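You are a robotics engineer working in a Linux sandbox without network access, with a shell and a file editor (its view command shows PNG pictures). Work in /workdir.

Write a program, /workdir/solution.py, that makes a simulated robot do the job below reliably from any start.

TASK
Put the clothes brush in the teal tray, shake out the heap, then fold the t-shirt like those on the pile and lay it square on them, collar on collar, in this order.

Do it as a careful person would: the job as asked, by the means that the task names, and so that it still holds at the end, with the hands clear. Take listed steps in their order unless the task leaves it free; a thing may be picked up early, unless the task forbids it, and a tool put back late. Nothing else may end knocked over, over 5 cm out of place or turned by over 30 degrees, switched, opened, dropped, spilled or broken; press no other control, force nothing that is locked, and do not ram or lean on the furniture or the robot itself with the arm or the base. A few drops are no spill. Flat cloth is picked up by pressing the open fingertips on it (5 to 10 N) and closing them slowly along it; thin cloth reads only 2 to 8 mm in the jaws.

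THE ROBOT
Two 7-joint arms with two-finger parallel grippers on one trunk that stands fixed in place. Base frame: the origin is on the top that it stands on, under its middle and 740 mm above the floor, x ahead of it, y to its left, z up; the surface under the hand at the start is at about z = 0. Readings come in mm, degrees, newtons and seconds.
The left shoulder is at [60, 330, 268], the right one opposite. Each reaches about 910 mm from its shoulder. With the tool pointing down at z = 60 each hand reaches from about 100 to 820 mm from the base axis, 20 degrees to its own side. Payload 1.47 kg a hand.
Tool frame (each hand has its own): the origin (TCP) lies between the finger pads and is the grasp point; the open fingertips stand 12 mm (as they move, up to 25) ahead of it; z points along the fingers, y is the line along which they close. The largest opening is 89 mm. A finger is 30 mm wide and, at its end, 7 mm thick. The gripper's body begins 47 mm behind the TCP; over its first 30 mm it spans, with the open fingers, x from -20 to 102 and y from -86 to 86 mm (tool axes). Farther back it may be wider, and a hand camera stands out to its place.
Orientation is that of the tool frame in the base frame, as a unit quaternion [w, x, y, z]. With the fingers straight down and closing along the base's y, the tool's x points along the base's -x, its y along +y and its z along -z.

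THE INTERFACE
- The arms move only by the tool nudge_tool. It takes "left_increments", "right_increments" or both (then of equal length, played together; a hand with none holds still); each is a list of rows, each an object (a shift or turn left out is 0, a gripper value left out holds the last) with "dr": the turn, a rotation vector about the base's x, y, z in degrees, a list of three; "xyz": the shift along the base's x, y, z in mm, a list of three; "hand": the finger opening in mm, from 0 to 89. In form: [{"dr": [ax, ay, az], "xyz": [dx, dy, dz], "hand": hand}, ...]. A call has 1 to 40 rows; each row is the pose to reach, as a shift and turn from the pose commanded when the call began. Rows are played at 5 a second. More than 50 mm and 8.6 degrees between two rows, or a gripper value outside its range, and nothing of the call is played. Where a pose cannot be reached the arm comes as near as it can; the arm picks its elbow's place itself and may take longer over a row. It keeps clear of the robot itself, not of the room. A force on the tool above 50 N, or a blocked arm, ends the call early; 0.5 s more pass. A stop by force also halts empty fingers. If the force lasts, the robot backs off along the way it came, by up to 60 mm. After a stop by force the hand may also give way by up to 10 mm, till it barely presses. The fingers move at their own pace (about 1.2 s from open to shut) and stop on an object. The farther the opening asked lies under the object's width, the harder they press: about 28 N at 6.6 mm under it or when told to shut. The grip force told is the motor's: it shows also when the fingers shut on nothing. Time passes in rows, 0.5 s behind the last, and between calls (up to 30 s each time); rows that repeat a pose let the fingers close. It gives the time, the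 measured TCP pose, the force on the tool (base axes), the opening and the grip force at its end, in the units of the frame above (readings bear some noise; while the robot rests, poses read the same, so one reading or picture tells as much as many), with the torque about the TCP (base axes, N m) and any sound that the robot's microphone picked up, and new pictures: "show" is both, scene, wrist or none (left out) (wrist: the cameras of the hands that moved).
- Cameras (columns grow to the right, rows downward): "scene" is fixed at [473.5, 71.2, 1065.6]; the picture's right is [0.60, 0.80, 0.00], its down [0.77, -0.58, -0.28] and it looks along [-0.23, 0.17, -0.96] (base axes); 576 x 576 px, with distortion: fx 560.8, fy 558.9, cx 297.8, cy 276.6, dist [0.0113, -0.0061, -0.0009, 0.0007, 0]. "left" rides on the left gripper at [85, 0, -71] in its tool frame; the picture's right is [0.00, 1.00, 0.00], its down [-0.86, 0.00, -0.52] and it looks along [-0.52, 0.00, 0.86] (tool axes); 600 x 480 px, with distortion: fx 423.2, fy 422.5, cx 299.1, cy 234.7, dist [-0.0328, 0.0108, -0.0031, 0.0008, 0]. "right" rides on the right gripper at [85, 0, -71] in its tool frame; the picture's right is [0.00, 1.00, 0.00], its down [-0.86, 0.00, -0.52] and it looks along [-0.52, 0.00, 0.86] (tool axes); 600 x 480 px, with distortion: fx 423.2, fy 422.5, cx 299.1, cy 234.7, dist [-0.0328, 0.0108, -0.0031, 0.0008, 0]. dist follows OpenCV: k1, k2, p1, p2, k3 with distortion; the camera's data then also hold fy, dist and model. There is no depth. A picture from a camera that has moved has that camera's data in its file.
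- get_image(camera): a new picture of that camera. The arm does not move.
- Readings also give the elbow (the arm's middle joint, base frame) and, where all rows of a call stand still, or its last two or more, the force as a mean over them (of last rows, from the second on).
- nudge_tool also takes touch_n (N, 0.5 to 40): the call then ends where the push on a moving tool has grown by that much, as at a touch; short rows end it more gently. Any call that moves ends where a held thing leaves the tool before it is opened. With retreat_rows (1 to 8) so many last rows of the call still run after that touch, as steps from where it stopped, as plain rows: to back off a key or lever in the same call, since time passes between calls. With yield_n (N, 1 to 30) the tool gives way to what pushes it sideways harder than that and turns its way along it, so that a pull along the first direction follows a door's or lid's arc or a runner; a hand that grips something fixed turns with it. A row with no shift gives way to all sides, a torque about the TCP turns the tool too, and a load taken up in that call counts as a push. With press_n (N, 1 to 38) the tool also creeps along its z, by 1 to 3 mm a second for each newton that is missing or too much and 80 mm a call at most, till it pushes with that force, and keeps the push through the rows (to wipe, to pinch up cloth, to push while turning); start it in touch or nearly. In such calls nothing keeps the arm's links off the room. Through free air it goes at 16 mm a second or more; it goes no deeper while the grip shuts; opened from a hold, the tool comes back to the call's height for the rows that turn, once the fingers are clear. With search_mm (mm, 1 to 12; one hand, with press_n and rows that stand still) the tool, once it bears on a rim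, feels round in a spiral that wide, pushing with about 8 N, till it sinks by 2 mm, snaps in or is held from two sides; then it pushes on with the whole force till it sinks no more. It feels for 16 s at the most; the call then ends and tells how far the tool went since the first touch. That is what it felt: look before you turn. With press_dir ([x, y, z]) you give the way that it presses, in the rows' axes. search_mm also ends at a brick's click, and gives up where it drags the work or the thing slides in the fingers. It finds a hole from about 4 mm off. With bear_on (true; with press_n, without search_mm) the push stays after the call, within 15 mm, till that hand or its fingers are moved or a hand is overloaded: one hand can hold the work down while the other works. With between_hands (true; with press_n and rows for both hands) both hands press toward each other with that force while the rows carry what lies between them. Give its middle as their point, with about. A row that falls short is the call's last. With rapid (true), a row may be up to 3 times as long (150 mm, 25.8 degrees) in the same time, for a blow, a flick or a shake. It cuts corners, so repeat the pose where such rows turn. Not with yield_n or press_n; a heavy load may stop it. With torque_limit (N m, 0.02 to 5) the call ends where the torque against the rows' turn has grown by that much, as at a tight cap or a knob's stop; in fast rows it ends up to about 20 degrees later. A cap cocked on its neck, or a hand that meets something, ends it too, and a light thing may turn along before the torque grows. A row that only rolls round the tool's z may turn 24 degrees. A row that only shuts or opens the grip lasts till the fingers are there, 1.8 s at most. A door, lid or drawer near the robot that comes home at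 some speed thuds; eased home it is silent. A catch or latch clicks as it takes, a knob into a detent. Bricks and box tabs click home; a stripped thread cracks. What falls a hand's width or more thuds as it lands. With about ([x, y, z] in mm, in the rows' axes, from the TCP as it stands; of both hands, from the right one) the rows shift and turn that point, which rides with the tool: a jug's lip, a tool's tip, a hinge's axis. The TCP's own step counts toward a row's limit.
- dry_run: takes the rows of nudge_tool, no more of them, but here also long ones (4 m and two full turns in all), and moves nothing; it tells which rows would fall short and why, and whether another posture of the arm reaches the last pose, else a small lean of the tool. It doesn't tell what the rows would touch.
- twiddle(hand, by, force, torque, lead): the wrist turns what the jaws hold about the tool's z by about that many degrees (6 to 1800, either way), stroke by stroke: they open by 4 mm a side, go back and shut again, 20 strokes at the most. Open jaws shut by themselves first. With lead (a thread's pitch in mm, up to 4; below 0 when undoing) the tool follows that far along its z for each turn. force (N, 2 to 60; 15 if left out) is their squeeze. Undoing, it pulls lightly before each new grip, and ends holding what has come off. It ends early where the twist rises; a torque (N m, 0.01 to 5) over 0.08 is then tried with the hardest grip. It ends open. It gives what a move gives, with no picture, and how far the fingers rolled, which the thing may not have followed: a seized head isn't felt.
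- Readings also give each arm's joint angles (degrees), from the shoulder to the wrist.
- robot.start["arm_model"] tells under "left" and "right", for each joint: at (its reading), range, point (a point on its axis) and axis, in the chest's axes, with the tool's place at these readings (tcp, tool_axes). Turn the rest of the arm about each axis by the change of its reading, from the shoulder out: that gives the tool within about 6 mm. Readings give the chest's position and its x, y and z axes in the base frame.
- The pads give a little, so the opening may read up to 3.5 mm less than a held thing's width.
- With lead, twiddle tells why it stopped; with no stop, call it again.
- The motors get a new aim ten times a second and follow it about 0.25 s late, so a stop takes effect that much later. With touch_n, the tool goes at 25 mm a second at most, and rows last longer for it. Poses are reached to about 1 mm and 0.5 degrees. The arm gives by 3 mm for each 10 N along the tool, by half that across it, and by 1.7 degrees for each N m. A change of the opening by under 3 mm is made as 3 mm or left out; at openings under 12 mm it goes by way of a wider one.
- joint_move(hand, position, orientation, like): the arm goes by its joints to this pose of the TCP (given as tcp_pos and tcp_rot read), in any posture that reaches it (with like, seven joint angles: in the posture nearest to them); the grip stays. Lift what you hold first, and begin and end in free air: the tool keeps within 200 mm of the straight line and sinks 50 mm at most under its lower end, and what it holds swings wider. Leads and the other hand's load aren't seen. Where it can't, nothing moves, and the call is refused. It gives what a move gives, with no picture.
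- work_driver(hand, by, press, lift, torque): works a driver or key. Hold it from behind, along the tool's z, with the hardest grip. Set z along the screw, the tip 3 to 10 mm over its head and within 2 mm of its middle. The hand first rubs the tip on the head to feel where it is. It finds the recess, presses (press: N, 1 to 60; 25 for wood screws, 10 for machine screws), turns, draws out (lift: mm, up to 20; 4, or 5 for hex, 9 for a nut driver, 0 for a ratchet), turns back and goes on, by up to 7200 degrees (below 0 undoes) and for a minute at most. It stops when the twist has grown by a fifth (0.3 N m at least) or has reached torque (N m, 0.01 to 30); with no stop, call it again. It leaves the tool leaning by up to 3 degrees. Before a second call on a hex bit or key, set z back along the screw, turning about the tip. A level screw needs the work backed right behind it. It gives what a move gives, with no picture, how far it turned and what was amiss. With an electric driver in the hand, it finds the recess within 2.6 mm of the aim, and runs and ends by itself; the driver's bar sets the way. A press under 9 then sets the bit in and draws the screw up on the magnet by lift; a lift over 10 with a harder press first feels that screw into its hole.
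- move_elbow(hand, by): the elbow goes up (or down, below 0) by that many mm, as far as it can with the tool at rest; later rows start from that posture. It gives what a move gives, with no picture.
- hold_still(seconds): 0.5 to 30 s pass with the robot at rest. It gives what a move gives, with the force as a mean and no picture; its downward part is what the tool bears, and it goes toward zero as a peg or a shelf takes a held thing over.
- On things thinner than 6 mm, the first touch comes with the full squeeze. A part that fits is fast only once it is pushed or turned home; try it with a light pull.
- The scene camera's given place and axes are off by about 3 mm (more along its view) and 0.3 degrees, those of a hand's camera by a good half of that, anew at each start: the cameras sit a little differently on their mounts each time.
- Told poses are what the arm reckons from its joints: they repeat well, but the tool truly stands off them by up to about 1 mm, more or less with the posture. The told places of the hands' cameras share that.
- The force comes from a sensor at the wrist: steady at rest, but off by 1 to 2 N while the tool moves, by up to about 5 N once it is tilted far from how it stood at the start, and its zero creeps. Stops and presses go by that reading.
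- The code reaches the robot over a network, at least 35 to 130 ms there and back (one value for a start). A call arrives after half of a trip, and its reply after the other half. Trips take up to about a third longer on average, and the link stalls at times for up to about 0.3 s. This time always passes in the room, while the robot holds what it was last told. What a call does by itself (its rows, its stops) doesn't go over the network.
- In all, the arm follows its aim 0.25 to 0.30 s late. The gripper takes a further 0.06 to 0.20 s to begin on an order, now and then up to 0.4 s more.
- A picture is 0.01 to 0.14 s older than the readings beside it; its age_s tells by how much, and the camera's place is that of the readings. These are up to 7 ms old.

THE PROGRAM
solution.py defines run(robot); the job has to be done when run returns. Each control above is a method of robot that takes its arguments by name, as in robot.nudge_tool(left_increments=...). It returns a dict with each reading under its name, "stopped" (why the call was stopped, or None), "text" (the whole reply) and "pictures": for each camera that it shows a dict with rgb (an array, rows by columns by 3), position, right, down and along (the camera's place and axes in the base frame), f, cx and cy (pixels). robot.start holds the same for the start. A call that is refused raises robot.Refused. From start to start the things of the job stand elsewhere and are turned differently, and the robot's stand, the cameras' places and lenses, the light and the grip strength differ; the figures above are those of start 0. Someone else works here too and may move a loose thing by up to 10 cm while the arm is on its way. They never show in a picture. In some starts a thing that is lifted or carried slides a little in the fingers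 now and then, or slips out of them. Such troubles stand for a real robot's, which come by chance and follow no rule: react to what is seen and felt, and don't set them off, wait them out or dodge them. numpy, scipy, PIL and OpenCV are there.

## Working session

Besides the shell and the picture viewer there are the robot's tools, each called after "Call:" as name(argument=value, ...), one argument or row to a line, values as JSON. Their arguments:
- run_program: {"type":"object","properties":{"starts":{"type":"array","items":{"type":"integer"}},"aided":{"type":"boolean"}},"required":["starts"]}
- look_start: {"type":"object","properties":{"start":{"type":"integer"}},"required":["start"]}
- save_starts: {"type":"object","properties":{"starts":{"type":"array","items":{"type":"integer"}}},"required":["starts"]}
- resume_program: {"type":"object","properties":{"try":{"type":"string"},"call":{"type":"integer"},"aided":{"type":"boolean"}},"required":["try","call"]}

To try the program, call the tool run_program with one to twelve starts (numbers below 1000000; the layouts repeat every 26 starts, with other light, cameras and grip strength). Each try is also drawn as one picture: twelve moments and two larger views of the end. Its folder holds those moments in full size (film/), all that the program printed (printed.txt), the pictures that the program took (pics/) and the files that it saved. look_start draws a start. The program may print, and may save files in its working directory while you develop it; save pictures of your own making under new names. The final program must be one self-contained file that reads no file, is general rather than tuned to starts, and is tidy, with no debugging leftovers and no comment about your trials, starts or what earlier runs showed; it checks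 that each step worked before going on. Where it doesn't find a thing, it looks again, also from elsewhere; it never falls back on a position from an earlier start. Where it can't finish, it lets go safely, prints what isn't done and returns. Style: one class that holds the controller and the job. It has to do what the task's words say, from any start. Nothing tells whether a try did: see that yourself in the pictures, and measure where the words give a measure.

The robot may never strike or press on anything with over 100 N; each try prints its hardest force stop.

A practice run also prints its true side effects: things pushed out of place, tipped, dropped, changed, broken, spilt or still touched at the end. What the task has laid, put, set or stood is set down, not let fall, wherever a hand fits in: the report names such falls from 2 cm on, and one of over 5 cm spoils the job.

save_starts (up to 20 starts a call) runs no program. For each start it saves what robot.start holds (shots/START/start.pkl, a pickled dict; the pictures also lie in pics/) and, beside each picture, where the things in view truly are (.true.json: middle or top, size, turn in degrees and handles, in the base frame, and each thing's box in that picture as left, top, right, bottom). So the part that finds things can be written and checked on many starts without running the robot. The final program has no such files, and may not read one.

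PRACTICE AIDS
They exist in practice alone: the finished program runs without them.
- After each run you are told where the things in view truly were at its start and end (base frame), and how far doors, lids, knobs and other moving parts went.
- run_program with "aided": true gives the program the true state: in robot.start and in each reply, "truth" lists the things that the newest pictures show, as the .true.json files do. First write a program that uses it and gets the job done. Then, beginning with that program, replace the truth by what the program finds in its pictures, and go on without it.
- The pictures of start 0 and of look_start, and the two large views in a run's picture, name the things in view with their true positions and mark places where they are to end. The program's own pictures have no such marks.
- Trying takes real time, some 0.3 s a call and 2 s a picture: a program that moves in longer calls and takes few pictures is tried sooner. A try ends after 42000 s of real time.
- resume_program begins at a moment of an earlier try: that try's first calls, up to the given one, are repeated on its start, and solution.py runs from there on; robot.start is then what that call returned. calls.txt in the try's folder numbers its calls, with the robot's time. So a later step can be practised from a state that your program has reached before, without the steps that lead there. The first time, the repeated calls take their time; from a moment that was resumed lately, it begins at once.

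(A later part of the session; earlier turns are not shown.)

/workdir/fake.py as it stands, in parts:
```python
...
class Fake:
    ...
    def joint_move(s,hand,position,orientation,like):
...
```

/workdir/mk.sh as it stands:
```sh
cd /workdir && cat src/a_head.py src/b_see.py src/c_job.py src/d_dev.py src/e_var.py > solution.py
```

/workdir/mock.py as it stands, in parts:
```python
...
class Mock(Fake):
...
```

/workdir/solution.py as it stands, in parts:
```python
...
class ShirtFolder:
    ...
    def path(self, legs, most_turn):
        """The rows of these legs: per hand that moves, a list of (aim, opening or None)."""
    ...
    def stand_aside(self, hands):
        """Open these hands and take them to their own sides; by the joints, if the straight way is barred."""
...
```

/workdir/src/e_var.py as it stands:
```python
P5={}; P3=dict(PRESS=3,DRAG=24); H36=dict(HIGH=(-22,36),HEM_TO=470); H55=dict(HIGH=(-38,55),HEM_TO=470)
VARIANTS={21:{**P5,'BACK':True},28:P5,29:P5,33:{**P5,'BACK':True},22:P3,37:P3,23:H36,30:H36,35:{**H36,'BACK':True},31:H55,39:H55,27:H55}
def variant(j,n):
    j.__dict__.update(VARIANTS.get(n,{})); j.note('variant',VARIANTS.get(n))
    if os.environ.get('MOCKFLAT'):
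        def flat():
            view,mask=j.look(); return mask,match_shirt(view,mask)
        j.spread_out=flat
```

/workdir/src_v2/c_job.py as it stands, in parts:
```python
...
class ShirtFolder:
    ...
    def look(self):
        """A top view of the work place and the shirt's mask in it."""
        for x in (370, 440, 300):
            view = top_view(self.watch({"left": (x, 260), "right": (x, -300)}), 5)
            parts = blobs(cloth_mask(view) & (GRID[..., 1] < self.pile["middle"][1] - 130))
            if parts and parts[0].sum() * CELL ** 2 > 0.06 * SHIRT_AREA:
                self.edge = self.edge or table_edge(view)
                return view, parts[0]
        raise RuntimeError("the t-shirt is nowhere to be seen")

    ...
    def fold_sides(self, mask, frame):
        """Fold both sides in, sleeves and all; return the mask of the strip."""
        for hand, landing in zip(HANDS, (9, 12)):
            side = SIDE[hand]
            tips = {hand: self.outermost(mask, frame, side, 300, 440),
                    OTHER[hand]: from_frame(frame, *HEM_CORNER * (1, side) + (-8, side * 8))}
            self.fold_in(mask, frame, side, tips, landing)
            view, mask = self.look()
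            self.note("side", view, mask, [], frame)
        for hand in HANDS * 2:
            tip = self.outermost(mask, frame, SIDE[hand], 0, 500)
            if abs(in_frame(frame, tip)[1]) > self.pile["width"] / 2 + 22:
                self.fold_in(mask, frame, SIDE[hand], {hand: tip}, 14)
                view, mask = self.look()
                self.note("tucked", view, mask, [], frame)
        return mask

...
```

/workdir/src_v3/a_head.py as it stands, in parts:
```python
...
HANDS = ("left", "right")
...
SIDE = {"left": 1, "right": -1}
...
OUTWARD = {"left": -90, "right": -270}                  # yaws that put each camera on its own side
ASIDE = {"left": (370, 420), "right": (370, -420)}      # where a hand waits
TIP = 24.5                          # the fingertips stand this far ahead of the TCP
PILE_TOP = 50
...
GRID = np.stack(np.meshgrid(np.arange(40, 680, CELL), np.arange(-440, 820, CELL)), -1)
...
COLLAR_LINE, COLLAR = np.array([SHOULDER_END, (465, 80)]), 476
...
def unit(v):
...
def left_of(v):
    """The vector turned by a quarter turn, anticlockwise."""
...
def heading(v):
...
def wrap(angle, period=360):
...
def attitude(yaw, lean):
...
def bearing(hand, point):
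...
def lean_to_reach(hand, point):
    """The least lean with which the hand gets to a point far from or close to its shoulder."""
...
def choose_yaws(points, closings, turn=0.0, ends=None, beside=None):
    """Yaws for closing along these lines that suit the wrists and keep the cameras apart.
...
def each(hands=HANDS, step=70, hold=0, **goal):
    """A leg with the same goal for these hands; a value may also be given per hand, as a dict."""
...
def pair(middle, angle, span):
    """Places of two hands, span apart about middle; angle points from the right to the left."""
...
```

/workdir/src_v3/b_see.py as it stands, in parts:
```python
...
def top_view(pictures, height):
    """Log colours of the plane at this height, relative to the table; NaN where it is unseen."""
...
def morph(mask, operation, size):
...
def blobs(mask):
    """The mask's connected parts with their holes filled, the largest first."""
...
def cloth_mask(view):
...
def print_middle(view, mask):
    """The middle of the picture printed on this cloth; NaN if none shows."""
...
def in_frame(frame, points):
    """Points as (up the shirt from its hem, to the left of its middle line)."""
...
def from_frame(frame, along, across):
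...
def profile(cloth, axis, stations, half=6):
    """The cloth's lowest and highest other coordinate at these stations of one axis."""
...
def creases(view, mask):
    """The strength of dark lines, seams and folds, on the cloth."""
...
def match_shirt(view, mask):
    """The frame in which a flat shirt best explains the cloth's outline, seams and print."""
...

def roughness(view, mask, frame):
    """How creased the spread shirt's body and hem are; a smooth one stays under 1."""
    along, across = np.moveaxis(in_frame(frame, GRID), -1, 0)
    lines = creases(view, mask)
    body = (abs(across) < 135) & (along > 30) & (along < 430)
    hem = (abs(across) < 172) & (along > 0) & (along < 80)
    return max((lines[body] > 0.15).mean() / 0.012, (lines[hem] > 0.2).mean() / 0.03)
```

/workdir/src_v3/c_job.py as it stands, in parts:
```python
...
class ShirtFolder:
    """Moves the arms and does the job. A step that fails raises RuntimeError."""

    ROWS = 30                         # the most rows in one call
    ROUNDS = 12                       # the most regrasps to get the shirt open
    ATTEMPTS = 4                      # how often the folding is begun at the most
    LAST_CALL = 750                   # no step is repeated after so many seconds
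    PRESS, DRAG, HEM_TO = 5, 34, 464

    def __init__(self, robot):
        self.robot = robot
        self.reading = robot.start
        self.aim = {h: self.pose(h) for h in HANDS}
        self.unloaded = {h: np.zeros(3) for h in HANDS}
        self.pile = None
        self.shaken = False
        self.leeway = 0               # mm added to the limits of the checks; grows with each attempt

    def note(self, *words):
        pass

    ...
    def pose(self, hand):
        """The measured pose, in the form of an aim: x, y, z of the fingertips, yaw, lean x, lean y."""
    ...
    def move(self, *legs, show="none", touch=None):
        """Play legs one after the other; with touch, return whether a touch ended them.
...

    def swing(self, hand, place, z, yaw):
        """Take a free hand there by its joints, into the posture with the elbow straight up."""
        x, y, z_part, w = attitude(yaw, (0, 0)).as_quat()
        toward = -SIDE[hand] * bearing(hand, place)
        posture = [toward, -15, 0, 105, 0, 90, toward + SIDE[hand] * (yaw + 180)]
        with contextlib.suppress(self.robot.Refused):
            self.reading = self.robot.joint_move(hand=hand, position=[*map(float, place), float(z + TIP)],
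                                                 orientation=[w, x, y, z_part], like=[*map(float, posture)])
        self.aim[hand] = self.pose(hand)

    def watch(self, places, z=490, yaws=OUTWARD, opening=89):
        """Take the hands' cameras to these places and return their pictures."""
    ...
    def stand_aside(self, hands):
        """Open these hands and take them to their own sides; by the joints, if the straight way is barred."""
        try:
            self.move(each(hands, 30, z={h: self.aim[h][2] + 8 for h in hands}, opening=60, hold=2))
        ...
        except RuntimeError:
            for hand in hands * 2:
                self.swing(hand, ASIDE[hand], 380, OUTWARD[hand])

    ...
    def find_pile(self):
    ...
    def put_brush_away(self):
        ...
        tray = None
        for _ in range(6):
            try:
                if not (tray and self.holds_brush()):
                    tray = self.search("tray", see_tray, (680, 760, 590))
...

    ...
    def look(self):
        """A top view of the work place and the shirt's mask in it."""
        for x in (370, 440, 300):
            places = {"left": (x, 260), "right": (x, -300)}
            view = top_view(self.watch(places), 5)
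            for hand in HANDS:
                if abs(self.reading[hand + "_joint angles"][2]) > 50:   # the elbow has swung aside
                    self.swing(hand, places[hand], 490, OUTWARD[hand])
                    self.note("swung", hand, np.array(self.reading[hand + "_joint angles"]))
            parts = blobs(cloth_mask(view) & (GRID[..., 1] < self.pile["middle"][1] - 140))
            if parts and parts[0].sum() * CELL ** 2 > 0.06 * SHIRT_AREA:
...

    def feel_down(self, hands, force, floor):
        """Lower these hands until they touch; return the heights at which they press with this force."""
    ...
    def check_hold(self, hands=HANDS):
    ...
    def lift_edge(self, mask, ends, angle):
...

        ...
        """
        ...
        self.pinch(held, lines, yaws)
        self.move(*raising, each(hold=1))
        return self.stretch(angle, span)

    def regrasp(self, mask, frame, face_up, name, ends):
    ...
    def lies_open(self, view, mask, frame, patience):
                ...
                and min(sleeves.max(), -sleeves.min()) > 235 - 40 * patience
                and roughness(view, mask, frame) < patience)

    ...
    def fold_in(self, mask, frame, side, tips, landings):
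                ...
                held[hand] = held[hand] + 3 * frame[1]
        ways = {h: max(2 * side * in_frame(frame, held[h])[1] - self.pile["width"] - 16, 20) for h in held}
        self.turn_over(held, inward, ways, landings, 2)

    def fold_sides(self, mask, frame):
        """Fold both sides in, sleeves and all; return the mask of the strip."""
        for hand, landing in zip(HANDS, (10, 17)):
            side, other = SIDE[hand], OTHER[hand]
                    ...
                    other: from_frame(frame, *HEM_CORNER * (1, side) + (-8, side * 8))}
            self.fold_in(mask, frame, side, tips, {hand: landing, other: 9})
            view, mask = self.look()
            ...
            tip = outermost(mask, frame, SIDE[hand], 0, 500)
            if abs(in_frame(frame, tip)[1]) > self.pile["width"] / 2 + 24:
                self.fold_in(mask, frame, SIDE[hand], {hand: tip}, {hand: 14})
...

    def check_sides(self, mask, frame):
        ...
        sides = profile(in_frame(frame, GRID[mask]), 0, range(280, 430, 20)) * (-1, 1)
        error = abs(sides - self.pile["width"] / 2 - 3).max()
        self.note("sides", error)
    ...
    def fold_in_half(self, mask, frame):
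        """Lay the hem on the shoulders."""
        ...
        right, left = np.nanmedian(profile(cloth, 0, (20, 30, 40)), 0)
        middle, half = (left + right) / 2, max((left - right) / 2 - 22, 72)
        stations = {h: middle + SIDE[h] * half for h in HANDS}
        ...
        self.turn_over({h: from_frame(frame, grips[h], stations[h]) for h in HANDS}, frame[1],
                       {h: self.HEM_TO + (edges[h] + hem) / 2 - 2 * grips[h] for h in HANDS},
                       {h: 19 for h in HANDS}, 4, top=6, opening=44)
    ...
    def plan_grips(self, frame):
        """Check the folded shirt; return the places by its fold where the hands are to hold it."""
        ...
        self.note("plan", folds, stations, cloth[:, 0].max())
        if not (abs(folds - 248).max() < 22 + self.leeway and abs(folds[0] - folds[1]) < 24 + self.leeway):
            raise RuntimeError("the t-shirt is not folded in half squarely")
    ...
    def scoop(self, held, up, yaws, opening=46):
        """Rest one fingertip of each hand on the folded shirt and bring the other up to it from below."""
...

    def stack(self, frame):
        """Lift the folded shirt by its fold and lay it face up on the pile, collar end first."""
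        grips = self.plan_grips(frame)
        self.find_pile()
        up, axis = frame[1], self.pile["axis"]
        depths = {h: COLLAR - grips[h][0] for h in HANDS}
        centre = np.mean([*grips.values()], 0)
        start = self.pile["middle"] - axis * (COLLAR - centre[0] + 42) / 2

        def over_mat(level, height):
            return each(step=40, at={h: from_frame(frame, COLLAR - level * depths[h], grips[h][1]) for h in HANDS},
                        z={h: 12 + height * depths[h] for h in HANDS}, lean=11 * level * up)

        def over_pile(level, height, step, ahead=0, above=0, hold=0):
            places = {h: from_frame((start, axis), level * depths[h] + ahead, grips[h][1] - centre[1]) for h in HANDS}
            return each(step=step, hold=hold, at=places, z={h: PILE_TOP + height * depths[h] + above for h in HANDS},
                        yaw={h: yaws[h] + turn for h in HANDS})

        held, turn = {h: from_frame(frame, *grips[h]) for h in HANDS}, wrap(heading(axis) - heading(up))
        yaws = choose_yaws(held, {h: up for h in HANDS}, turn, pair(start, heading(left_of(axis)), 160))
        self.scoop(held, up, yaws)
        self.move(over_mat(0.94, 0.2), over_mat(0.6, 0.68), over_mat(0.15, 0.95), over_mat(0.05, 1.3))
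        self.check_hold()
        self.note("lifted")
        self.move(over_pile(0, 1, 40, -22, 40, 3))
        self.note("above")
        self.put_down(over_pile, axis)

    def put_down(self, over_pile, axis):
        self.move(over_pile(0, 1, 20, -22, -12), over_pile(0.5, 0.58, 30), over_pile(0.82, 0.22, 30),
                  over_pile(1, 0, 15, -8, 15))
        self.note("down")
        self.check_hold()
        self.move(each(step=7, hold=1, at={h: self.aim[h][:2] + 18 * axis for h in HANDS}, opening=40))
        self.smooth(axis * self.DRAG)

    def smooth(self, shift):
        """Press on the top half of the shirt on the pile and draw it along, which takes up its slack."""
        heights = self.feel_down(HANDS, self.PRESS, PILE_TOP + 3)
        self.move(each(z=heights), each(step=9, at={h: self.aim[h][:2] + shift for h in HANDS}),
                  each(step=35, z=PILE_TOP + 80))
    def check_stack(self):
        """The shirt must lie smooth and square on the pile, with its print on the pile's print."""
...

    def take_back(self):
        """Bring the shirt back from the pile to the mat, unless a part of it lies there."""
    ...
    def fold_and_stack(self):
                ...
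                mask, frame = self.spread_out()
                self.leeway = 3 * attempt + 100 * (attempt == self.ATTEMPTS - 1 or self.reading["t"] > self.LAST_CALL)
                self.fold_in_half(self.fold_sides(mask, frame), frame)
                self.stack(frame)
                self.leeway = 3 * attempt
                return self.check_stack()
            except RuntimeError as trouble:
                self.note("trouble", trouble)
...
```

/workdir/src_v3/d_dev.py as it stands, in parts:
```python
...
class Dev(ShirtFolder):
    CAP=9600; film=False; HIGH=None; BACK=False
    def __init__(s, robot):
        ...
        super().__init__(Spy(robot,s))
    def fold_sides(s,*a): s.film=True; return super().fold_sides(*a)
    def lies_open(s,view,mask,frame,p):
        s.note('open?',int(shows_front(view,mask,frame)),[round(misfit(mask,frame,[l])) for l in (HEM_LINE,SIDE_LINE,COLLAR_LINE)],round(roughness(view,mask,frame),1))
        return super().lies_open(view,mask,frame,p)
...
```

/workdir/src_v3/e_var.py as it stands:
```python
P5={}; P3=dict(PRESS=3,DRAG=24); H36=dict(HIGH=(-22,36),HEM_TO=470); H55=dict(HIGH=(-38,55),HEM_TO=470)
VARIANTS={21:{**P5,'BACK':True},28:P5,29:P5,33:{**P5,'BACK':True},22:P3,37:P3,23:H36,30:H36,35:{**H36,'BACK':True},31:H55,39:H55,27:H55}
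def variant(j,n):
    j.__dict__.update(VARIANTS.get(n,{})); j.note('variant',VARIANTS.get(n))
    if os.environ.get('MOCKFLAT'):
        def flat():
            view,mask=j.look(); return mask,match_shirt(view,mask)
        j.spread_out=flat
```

View /workdir/tmp/m.png

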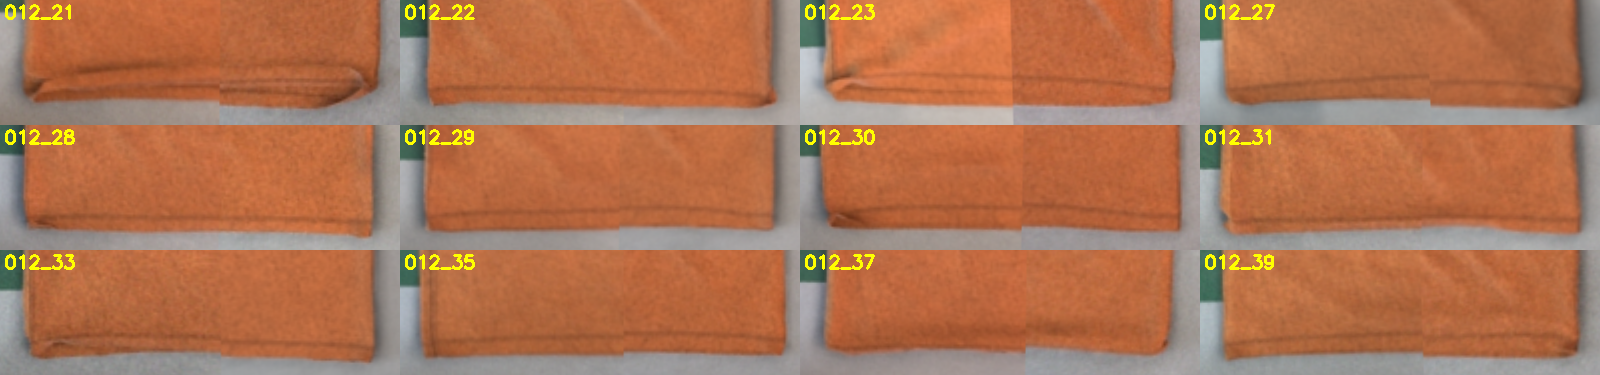

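```bash
cd /workdir && python3 - <<'E'
import re
p='src/b_see.py'; s=open(p).read()
old=s[s.index('def roughness('):]
new='''def creased(view, mask, frame, low, high, half):
    """The percentage of creases in this part of the cloth."""
    along, across = np.moveaxis(in_frame(frame, GRID), -1, 0)
    part = (along > low) & (along < high) & (abs(across) < half)
    return 100 * (creases(view, mask)[part] > 0.15).sum() / max(part.sum(), 1)
'''
s=s.replace(old,new); open(p,'w').write(s)

p='src/c_job.py'; s=open(p).read()
def rep(a,b,n=1):
    global s
    assert s.count(a)==n,(s.count(a),a)
    s=s.replace(a,b)
rep('''    LAST_CALL = 750                   # no step is repeated after so many seconds
    PRESS, DRAG, HEM_TO = 5, 34, 464
''','''    LAST_CALL = 700                   # the folding is not begun anew after so many seconds
''')
rep('''    def swing(self, hand, place, z, yaw):
        """Take a free hand there by its joints, into the posture with the elbow straight up."""
        x, y, z_part, w = attitude(yaw, (0, 0)).as_quat()
        toward = -SIDE[hand] * bearing(hand, place)
        posture = [toward, -15, 0, 105, 0, 90, toward + SIDE[hand] * (yaw + 180)]
        with contextlib.suppress(self.robot.Refused):
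            self.reading = self.robot.joint_move(hand=hand, position=[*map(float, place), float(z + TIP)],
                                                 orientation=[w, x, y, z_part], like=[*map(float, posture)])
        self.aim[hand] = self.pose(hand)
''','''    def swing(self, hand, aim):
        """Take a hand to this aim by its joints, into the posture with the elbow straight up."""
        turn = attitude(aim[3], aim[4:])
        toward = -SIDE[hand] * bearing(hand, aim)
        posture = np.array([toward, -15, 0, 105, 0, 90, toward + SIDE[hand] * (aim[3] + 180)])
        with contextlib.suppress(self.robot.Refused):
            self.reading = self.robot.joint_move(hand=hand, position=(aim[:3] - turn.apply([0, 0, TIP])).tolist(),
                                                 orientation=np.roll(turn.as_quat(), 1).tolist(), like=posture.tolist())
        self.aim[hand] = self.pose(hand)

    def untwist(self, most=180):
        """Undo the twist that the upper arms gather as they move, unless it is more than most."""
        for hand in HANDS:
            twist = self.reading[hand + "_joint angles"][2]
            if not -38 < twist < 56 and abs(twist) < most:
                self.swing(hand, self.aim[hand])
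                self.note("swung", hand, twist, np.array(self.reading[hand + "_joint angles"]))
''')
rep('self.swing(hand, ASIDE[hand], 380, OUTWARD[hand])','self.swing(hand, np.r_[ASIDE[hand], 380, OUTWARD[hand], 0, 0])')
rep('''        for _ in range(6):
            try:
                if not (tray''','''        for _ in range(12):
            try:
                if not (tray''')
rep('''            places = {"left": (x, 260), "right": (x, -300)}
            view = top_view(self.watch(places), 5)
            for hand in HANDS:
                if abs(self.reading[hand + "_joint angles"][2]) > 50:   # the elbow has swung aside
                    self.swing(hand, places[hand], 490, OUTWARD[hand])
                    self.note("swung", hand, np.array(self.reading[hand + "_joint angles"]))
''','''            view = top_view(self.watch({"left": (x, 260), "right": (x, -300)}), 5)
            self.untwist()
''')
rep('''        self.move(*raising, each(hold=1))
''','''        self.move(*raising, each(hold=1))
        self.untwist(100)
''')
rep('''                and roughness(view, mask, frame) < patience)''','''                and creased(view, mask, frame, 30, 430, 135) < 1.2 * patience
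                and creased(view, mask, frame, 0, 80, 172) < 2 * patience)''')
rep('self.pile["width"] - 16, 20)','self.pile["width"] - 10, 20)')
rep('zip(HANDS, (10, 17))','zip(HANDS, (13, 18))')
rep('{hand: landing, other: 9}','{hand: landing, other: 12}')
rep('self.pile["width"] / 2 + 24:','self.pile["width"] / 2 + 22:')
rep('error = abs(sides - self.pile["width"] / 2 - 3).max()','error = abs(sides - self.pile["width"] / 2).max()')
rep('max((left - right) / 2 - 22, 72)','max((left - right) / 2 - 30, 74)')
rep('{h: self.HEM_TO + (edges','{h: COLLAR + 10 + (edges')
rep('abs(folds - 248).max()','abs(folds - 258).max()')
a=s.index('    def stack(self, frame):'); b=s.index('    def take_back(self):')
s=s[:a]+'''    def stack(self, frame):
        """Lift the folded shirt by its fold and lay it face up on the pile, collar end first."""
        grips = self.plan_grips(frame)
        self.find_pile()
        up, axis = frame[1], self.pile["axis"]
        depths = {h: COLLAR - grips[h][0] for h in HANDS}
        centre = np.mean([*grips.values()], 0)
        start = self.pile["middle"] - axis * (COLLAR - centre[0] + 9) / 2

        def over_mat(level, height):
            return each(step=40, at={h: from_frame(frame, COLLAR - level * depths[h], grips[h][1]) for h in HANDS},
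                        z={h: 12 + height * depths[h] for h in HANDS}, lean=11 * level * up)

        def over_pile(level, height, step, ahead=0, above=0, **more):
            places = {h: from_frame((start, axis), level * depths[h] + ahead, grips[h][1] - centre[1]) for h in HANDS}
            leans = {h: np.linalg.norm(lean_to_reach(h, np.r_[places[h], PILE_TOP + above])) for h in HANDS}
            return each(step=step, at=places, yaw={h: yaws[h] + turn for h in HANDS},
                        z={h: PILE_TOP + height * depths[h] + above + level * leans[h] / 4 for h in HANDS}, **more)

        held, turn = {h: from_frame(frame, *grips[h]) for h in HANDS}, wrap(heading(axis) - heading(up))
        yaws = choose_yaws(held, {h: up for h in HANDS}, turn, pair(start, heading(left_of(axis)), 160))
        self.scoop(held, up, yaws)
        self.move(over_mat(0.94, 0.2), over_mat(0.6, 0.68), over_mat(0.15, 0.95), over_mat(0.05, 1.3))
        self.check_hold()
        self.note("lifted")
        self.move(over_pile(0, 1, 40, -22, 40, hold=3))
        self.check_hold()
        self.note("above")
        self.move(over_pile(0, 1, 20, -22, -12), over_pile(0.5, 0.58, 30), over_pile(0.7, 0.38, 30),
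                  over_pile(1, 0, 15, -22, 36))
        self.note("down")
        self.move(over_pile(1, 0, 7, -2, 36, opening=40), over_pile(1, 0, 12, 24, 28), over_pile(1, 0, 35, 24, 80))

    def nudge_stack(self, shift):
        """Press on the top shirt with both hands and draw it by this shift, given in the pile's frame."""
        frame = self.pile["frame"]
        places = {h: from_frame(frame, -55 if shift[0] < -6 else 75, SIDE[h] * 72) for h in HANDS}
        yaws = choose_yaws(places, {h: frame[1] for h in HANDS})
        self.move(each(step=100, at=places, z=190, yaw=yaws, opening=30), each(step=40, z=PILE_TOP + 45),
                  each(step=12, z=PILE_TOP + 20))
        heights = self.feel_down(HANDS, 4, PILE_TOP + 3)
        ends = {h: from_frame((places[h], frame[1]), *shift + 4 * unit(shift)) for h in HANDS}
        self.move(each(z=heights), each(step=9, at=ends), each(step=35, z=PILE_TOP + 80))

    def square_up(self):
        """Bring the shirt's print over the pile's, and check that it lies smooth and square."""
        frame = self.pile["frame"]
        for nudges_left in (2, 1, 0):
            self.watch({"right": (370, -100)}, 350)
            view = top_view(self.watch({"left": (frame[0][0], 545)}, 450), PILE_TOP + 16)
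            mask = blobs(morph(cloth_mask(view), cv2.MORPH_OPEN, 8))[0]
            shift = in_frame((print_middle(view, mask), frame[1]), self.pile["print"]) - (5, 0)
            self.note("final", view, mask, [], frame, 0, -shift)
            if not (nudges_left and 10 < np.linalg.norm(shift) < 60):
                break
            self.nudge_stack(shift)
        cloth = in_frame(frame, GRID[mask])
        spill = (abs(cloth) - (self.pile["length"] / 2, self.pile["width"] / 2)).max()
        rims = [abs(profile(cloth, axis, range(-90, 91, 10))) for axis in (0, 1)]
        sticking_out = np.max([rim.max(0) - np.median(rim, 0) for rim in rims])
        self.note("checked", spill, sticking_out, shift, creased(view, mask, frame, -5, 100, 85))
        if not (spill < 26 + self.leeway and sticking_out < 15 + self.leeway and abs(shift).max() < 15 + self.leeway
                and creased(view, mask, frame, -5, 100, 85) < 1.5):
            raise RuntimeError("the t-shirt does not lie neat and square on the pile")

'''+s[b:]
rep('''                self.leeway = 3 * attempt + 100 * (attempt == self.ATTEMPTS - 1 or self.reading["t"] > self.LAST_CALL)
                self.fold_in_half(self.fold_sides(mask, frame), frame)
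                self.stack(frame)
                self.leeway = 3 * attempt
                return self.check_stack()
''','''                self.leeway = 3 * attempt + 100 * (attempt == self.ATTEMPTS - 1 or self.reading["t"] > self.LAST_CALL)
                self.fold_in_half(self.fold_sides(mask, frame), frame)
                self.stack(frame)
                self.leeway = 3 * attempt
                return self.square_up()
''')
open(p,'w').write(s)

p='src/d_dev.py'; s=open(p).read()
a=s.index('    def put_down(s'); b=s.index('    def note(s')
s=s[:a]+s[b:]
rep("round(roughness(view,mask,frame),1))","round(creased(view,mask,frame,30,430,135),1),round(creased(view,mask,frame,0,80,172),1))")
rep("CAP=9600; film=False; HIGH=None; BACK=False","CAP=15000; film=False")
rep("    def fold_sides(s,*a): s.film=True; return super().fold_sides(*a)\n","    def fold_sides(s,*a): s.film=True; return super().fold_sides(*a)\n    def take_back(s): s.film=False; return super().take_back()\n")
open(p,'w').write(s)
open('src/e_var.py','w').write('''def variant(j,n):
    if os.environ.get('MOCKFLAT'):
        def flat():
            view,mask=j.look(); return mask,match_shirt(view,mask)
        j.spread_out=flat
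''')
E
sh mk.sh; cat tm.py; (MOCKFLAT=1 timeout 500 python3 tm.py 21 1 flat > tmp/o1.txt 2>&1 &  MOCKFLAT=1 timeout 500 python3 tm.py 16 1 flat > tmp/o2.txt 2>&1 & wait); tail -5 tmp/o1.txt tmp/o2.txt; cut -c1-200 tmp/mock_start16/log.txt | head -40
```

```text
import sys,os,runpy,glob,pickle; sys.path.insert(0,'/workdir')
from mock import Mock
import numpy as np
n=int(sys.argv[1]); d=f'/workdir/tmp/mock_start{n}'; os.makedirs(d,exist_ok=True); os.chdir(d); os.system('rm -f v*.pkl text.txt')
f=Mock(n,int(sys.argv[2]),flat=(1 if len(sys.argv)>3 else None))
runpy.run_path('/workdir/solution.py')['run'](f); print('robot time',f.t)
#5 13/2 pressed | l [465,267,0] o40.0 Fz7.3 r [144,164,0] o40.0 Fz7.4
#6 15/3 pinched | l [465,247,1] o4.0 Fz15.4 r [144,144,1] o4.0 Fz11.0
#7 18/3 landed | l [464,-21,13] o4.0 Fz-0.0 r [144,84,12] o4.0 Fz0.0
#9 22/4 side v01 ([123,0] [1,-0]) | l [370,260,490] o89.0 Fz0.0 r [370,-300,490] o89.0 Fz0.0
#10 25/4 pressed | l [143,-160,0] o40.0 Fz7.4 r [464,-261,0] o40.0 Fz7.3
#11 27/5 pinched | l [143,-140,1] o4.0 Fz11.0 r [464,-241,1] o4.0 Fz15.4
#12 29/6 landed | l [144,-88,12] o4.0 Fz0.0 r [465,11,18] o4.0 Fz-0.0
#14 34/6 side v02 ([123,0] [1,-0]) | l [370,260,490] o89.0 Fz0.0 r [370,-300,490] o89.0 Fz0.0
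#14 34/6 sides 20.1 | l [370,260,490] o89.0 Fz0.0 r [370,-300,490] o89.0 Fz0.0
#14 34/6 trouble the t-shirt's sides are not folded straight | l [370,260,490] o89.0 Fz0.0 r [370,-300,490] o89.0 Fz0.0
#19 42/9 pressed | l [437,91,0] o40.0 Fz16.3 r [149,105,0] o40.0 Fz17.8
#20 44/9 pinched | l [436,71,3] o4.0 Fz24.4 r [148,85,4] o4.0 Fz12.6
#21 46/10 landed | l [433,12,13] o4.0 Fz-0.0 r [145,28,12] o4.0 Fz0.0
#23 50/11 side v03 ([126,-57] [1,-0.05]) | l [370,260,490] o89.0 Fz0.0 r [370,-300,490] o89.0 Fz0.0
#24 53/11 pressed | l [145,-98,0] o40.0 Fz17.8 r [439,-92,0] o40.0 Fz17.7
#25 55/12 pinched | l [146,-78,4] o4.0 Fz12.6 r [440,-72,4] o4.0 Fz23.6
#26 57/12 landed | l [147,-58,12] o4.0 Fz0.0 r [441,-52,18] o4.0 Fz-0.0
#28 61/13 side v04 ([126,-57] [1,-0.05]) | l [370,260,490] o89.0 Fz0.0 r [370,-300,490] o89.0 Fz0.0
#29 64/13 pressed | l [519,85,0] o40.0 Fz13.3 r [370,-300,490] o89.0 Fz0.0
#30 66/14 pinched | l [518,65,3] o4.0 Fz18.4 r [370,-300,490] o89.0 Fz0.0
#31 68/14 landed | l [515,9,14] o4.0 Fz0.0 r [370,-300,490] o89.0 Fz0.0
#33 72/15 tucked v05 ([126,-57] [1,-0.05]) | l [370,260,490] o89.0 Fz0.0 r [370,-300,490] o89.0 Fz0.0
#34 75/15 pressed | l [323,60,0] o40.0 Fz23.8 r [370,-300,490] o89.0 Fz0.0
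#35 77/15 pinched | l [322,40,6] o4.0 Fz17.7 r [370,-300,490] o89.0 Fz0.0
#36 79/16 landed | l [321,20,14] o4.0 Fz0.0 r [370,-300,490] o89.0 Fz0.0
#38 83/16 tucked v06 ([126,-57] [1,-0.05]) | l [370,260,490] o89.0 Fz0.0 r [370,-300,490] o89.0 Fz0.0
#38 83/16 sides 99.4 | l [370,260,490] o89.0 Fz0.0 r [370,-300,490] o89.0 Fz0.0
#38 83/16 trouble the t-shirt's sides are not folded straight | l [370,260,490] o89.0 Fz0.0 r [370,-300,490] o89.0 Fz0.0
#43 92/19 pressed | l [433,40,0] o40.0 Fz32.7 r [173,48,0] o40.0 Fz28.2
#44 94/19 pinched | l [434,20,8] o4.0 Fz9.9 r [174,28,7] o4.0 Fz13.3
#45 95/20 landed | l [436,-0,13] o4.0 Fz-0.0 r [175,8,12] o4.0 Fz0.0
#47 100/21 side v07 ([134,60] [1,0.05]) | l [370,260,490] o89.0 Fz0.0 r [370,-300,490] o89.0 Fz0.0
#48 103/21 pressed | l [162,-88,0] o40.0 Fz22.3 r [471,-85,0] o40.0 Fz19.2
#49 104/21 pinched | l [161,-68,5] o4.0 Fz18.5 r [470,-65,4] o4.0 Fz22.1
#50 106/22 landed | l [160,-38,12] o4.0 Fz0.0 r [467,-8,18] o4.0 Fz-0.0
#52 111/23 side v08 ([134,60] [1,0.05]) | l [370,260,490] o89.0 Fz0.0 r [370,-300,490] o89.0 Fz0.0
#53 113/23 pressed | l [370,260,490] o89.0 Fz0.0 r [518,-61,0] o40.0 Fz10.4
#54 115/23 pinched | l [370,260,490] o89.0 Fz0.0 r [517,-41,2] o4.0 Fz22.9
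#55 117/24 landed | l [370,260,490] o89.0 Fz0.0 r [516,-21,14] o4.0 Fz0.0
#57 122/24 tucked v09 ([134,60] [1,0.05]) | l [370,260,490] o89.0 Fz0.0 r [370,-300,490] o89.0 Fz0.0tail: option used in invalid context -- 5
```

```bash
cd /workdir && sed -i 's/self.pile\["print"\]) - (5, 0)/self.pile["print"]) - (3, 0)/' src/c_job.py && cat >> src/e_var.py <<'E'
        j.check_sides=lambda *a: None
E
sh mk.sh; (for n in 21 16; do MOCKFLAT=1 timeout 500 python3 tm.py $n 1 flat > tmp/o$n.txt 2>&1 & done; timeout 550 python3 tm.py 3 2 > tmp/o3.txt 2>&1;  wait); cat tmp/o21.txt tmp/o16.txt tmp/o3.txt | tail; cut -c1-170 tmp/mock_start16/log.txt | sed -n 9,34p; grep -c . tmp/mock_start3/log.txt; grep -i -A8 traceback tmp/mock_start*/log.txt | head -30
```

```text
  call 65 arm gap -93
  call 66 arm gap -65
  call 67 arm gap -65
  call 68 arm gap -69
  call 69 arm gap -56
  call 70 arm gap -54
Not done: the fingers caught no cloth
robot time 183.49999999999855
Not done: the t-shirt's sides are not folded straight
robot time 735.6918918919189
#15 36/13 pressed | l [134,84,3] o44.0 Fz4.9 r [132,-80,3] o44.0 Fz5.0
#16 38/14 pinched | l [156,84,3] o4.0 Fz25.8 r [154,-80,3] o4.0 Fz18.3
#17 42/15 landed | l [583,82,19] o4.0 Fz-0.0 r [583,-82,19] o4.0 Fz0.0
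#19 46/16 packet v03 ([123,0] [1,-0]) | l [370,260,490] o89.0 Fz0.0 r [370,-300,490] o89.0 Fz0.0
#19 46/17 plan [252,249] [93,-81] 481.0 | l [370,260,490] o89.0 Fz0.0 r [370,-300,490] o89.0 Fz0.0
#21 51/18 pressed | l [385,92,2] o46.0 Fz15.3 r [381,-82,2] o46.0 Fz16.8
#22 53/19 scooped | l [405,92,7] o4.0 Fz13.5 r [401,-82,7] o4.0 Fz13.6
#23 56/20 lifted | l [590,92,261] o4.0 Fz0.1 r [589,-83,266] o4.0 Fz-0.1
#25 60/22 above | l [297,505,282] o4.0 Fz0.0 r [315,331,285] o4.0 Fz-0.0
#27 63/23 down | l [487,524,86] o4.0 Fz0.1 r [509,352,94] o4.0 Fz-0.1
#31 70/25 final v04 ([428,431] [0.99,0.1]) 0 [nan,nan] | l [428,545,450] o89.0 Fz0.0 r [370,-100,350] o89.0 Fz0.0
#31 70/25 checked 15.9 8.3 [nan,nan] 0.2 | l [428,545,450] o89.0 Fz0.0 r [370,-100,350] o89.0 Fz0.0
#31 70/25 trouble the t-shirt does not lie neat and square on the pile | l [428,545,450] o89.0 Fz0.0 r [370,-100,350] o89.0 Fz0.0
#41 84/29 pressed | l [392,397,56] o44.0 Fz2.5 r [370,-420,380] o89.0 Fz0.0
#42 86/29 pinched | l [389,419,55] o4.0 Fz19.0 r [370,-420,380] o89.0 Fz0.0
#50 105/33 pressed | l [291,-39,0] o40.0 Fz36.3 r [424,-31,0] o40.0 Fz36.3
#51 107/34 pinched | l [301,-22,8] o4.0 Fz9.9 r [434,-14,8] o4.0 Fz9.9
#53 112/36 trouble a move ended early: out of reach | l [605,506,259] o4.0 Fz0.0 r [651,378,215] o4.0 Fz0.0
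#61 130/42 pressed | l [310,-99,0] o40.0 Fz31.2 r [317,-99,0] o40.0 Fz29.7
#62 132/43 pinched | l [313,-80,8] o4.0 Fz10.3 r [320,-79,7] o4.0 Fz11.9
#63 134/44 landed | l [315,-60,13] o4.0 Fz-0.2 r [323,-59,12] o4.0 Fz0.2
#65 138/45 side v05 ([338,-109] [-0.99,0.13]) | l [370,260,490] o89.0 Fz0.0 r [370,-300,490] o89.0 Fz0.0
#66 143/45 pressed | l [340,46,0] o40.0 Fz36.3 r [299,68,0] o40.0 Fz36.3
#67 144/46 pinched | l [337,27,8] o4.0 Fz9.9 r [296,48,8] o4.0 Fz9.9
#68 146/46 landed | l [332,-14,12] o4.0 Fz0.4 r [287,-24,18] o4.0 Fz-0.4
#72 155/50 trouble the t-shirt is nowhere to be seen | l [300,260,490] o89.0 Fz0.0 r [300,-300,490] o89.0 Fz0.0
199
```

```bash
cd /workdir && head -4 tmp/o21.txt tmp/o16.txt tmp/o3.txt; cut -c1-150 tmp/mock_start21/log.txt | sed -n 16,22p; cat > tmp/u.py <<'E'
import sys,os,runpy; sys.path.insert(0,'/workdir')
from mock import Mock
import numpy as np
for n in (16,4,21,0):
    d=f'/workdir/tmp/mock_start{n}'; os.makedirs(d,exist_ok=True); os.chdir(d)
    f=Mock(n,1,flat=1); G=runpy.run_path('/workdir/solution.py'); j=G['Dev'](f)
    j.watch({"right": (370, -300)}); j.find_pile()
    for sh in ((15,0),(-15,5),(0,20)):
        j.watch({"right": (370, -100)}, 350); j.watch({"left": (j.pile['middle'][0], 545)}, 450)
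        j.nudge_stack(np.array(sh,float)); print(n,sh,j.aim['left'].round(),j.aim['right'].round())
    j.stand_aside(G['HANDS']); j.reading['left_joint angles'][2]=-60; j.untwist(); print(j.aim['left'])
E
python3 tmp/u.py
```

```text
==> tmp/o21.txt <==
  call 66 row 17 right SHORT [658. 365. 225.] 17 0 [49. 87. -0. 10.  0. 19. 79.]
  call 66 arm gap -11
  call 67 row 0 right SHORT [671. 388. 212.] 42 0 [50. 89. -0. 10.  0. 16. 80.]
  call 68 row 3 right SHORT [642. 354. 481.] 16 0 [50. 66. -0. 24.  0.  3. 80.]

==> tmp/o16.txt <==
  call 52 row 17 right SHORT [655. 376. 237.] 24 0 [50. 88. -0.  7. -0. 19. 80.]
  call 52 arm gap -2
  call 53 row 0 right SHORT [669. 400. 223.] 51 0 [50. 90. -0.  7. -0. 16. 80.]
  call 54 row 2 right SHORT [635. 359. 417.] 5 0 [50. 66. -0. 32. -0.  1. 80.]

==> tmp/o3.txt <==
Not done: the t-shirt's sides are not folded straight
robot time 735.6918918919189
#23 56/21 lifted | l [590,87,259] o4.0 Fz0.1 r [589,-84,266] o4.0 Fz-0.1
#25 60/23 above | l [288,519,280] o4.0 Fz0.1 r [300,349,285] o4.0 Fz-0.1
#27 63/24 down | l [477,533,86] o4.0 Fz0.1 r [495,363,94] o4.0 Fz-0.1
#31 70/26 final v04 ([416,443] [1,0.07]) 0 [-27,-1] | l [416,545,450] o89.0 Fz0.0 r [370,-100,350] o89.0 Fz0.0
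#35 75/28 pressed | l [486,520,60] o30.0 Fz4.3 r [496,376,60] o30.0 Fz4.9
#38 82/29 final v05 ([416,443] [1,0.07]) 0 [-26,-1] | l [416,545,450] o89.0 Fz0.0 r [370,-100,350] o89.0 Fz0.0
#42 87/31 pressed | l [486,520,60] o30.0 Fz4.3 r [496,376,60] o30.0 Fz4.9
16 (15, 0) [514. 512. 130. -84.   0.   0.] [ 529.  369.  130. -264.   22.   32.]
16 (-15, 5) [347. 501. 130. -84.   0.   0.] [ 362.  358.  130. -264.    6.   15.]
16 (0, 20) [493. 534. 130. -84.   0.   0.] [ 508.  391.  130. -264.   22.   35.]
[ 3.70000246e+02  4.20000389e+02  3.79999448e+02 -9.00000433e+01
 -3.55971722e-06 -1.78818956e-04]
4 (15, 0) [528. 512. 130. -88.   0.   0.] [ 533.  368.  130. -268.   22.   32.]
4 (-15, 5) [360. 512. 130. -88.   0.   0.] [ 365.  368.  130. -268.    7.   16.]
4 (0, 20) [508. 535. 130. -88.   0.   0.] [ 513.  391.  130. -268.   22.   36.]
[ 3.70000274e+02  4.20000346e+02  3.79999445e+02 -9.00000421e+01
 -1.62866156e-05 -1.57576152e-04]
21 (15, 0) [505. 521. 130. -86.   0.   0.] [ 515.  378.  130. -266.   21.   32.]
21 (-15, 5) [337. 516. 130. -86.   0.   0.] [ 347.  372.  130. -266.    6.   16.]
21 (0, 20) [484. 544. 130. -86.   0.   0.] [ 494.  400.  130. -266.   21.   35.]
[ 3.70000440e+02  4.20000438e+02  3.79999169e+02 -9.00000497e+01
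 -4.03300694e-05 -1.88355768e-04]
0 (15, 0) [473. 524. 130. -92.   0.   0.] [ 468.  380.  130. -272.   16.   28.]
0 (-15, 5) [306. 536. 130. -92.   0.   0.] [ 301.  392.  130. -272.    6.   17.]
0 (0, 20) [455. 548. 130. -92.   0.   0.] [ 450.  404.  130. -272.   16.   31.]
[ 3.70000723e+02  4.20000398e+02  3.79998907e+02 -9.00000475e+01
 -1.06846550e-04 -1.61274309e-04]
```

```bash
cd /workdir && cp -r src src_v4
python3 -c "import ast;ast.parse(open('solution.py').read())"
```

```text
(no output)
```

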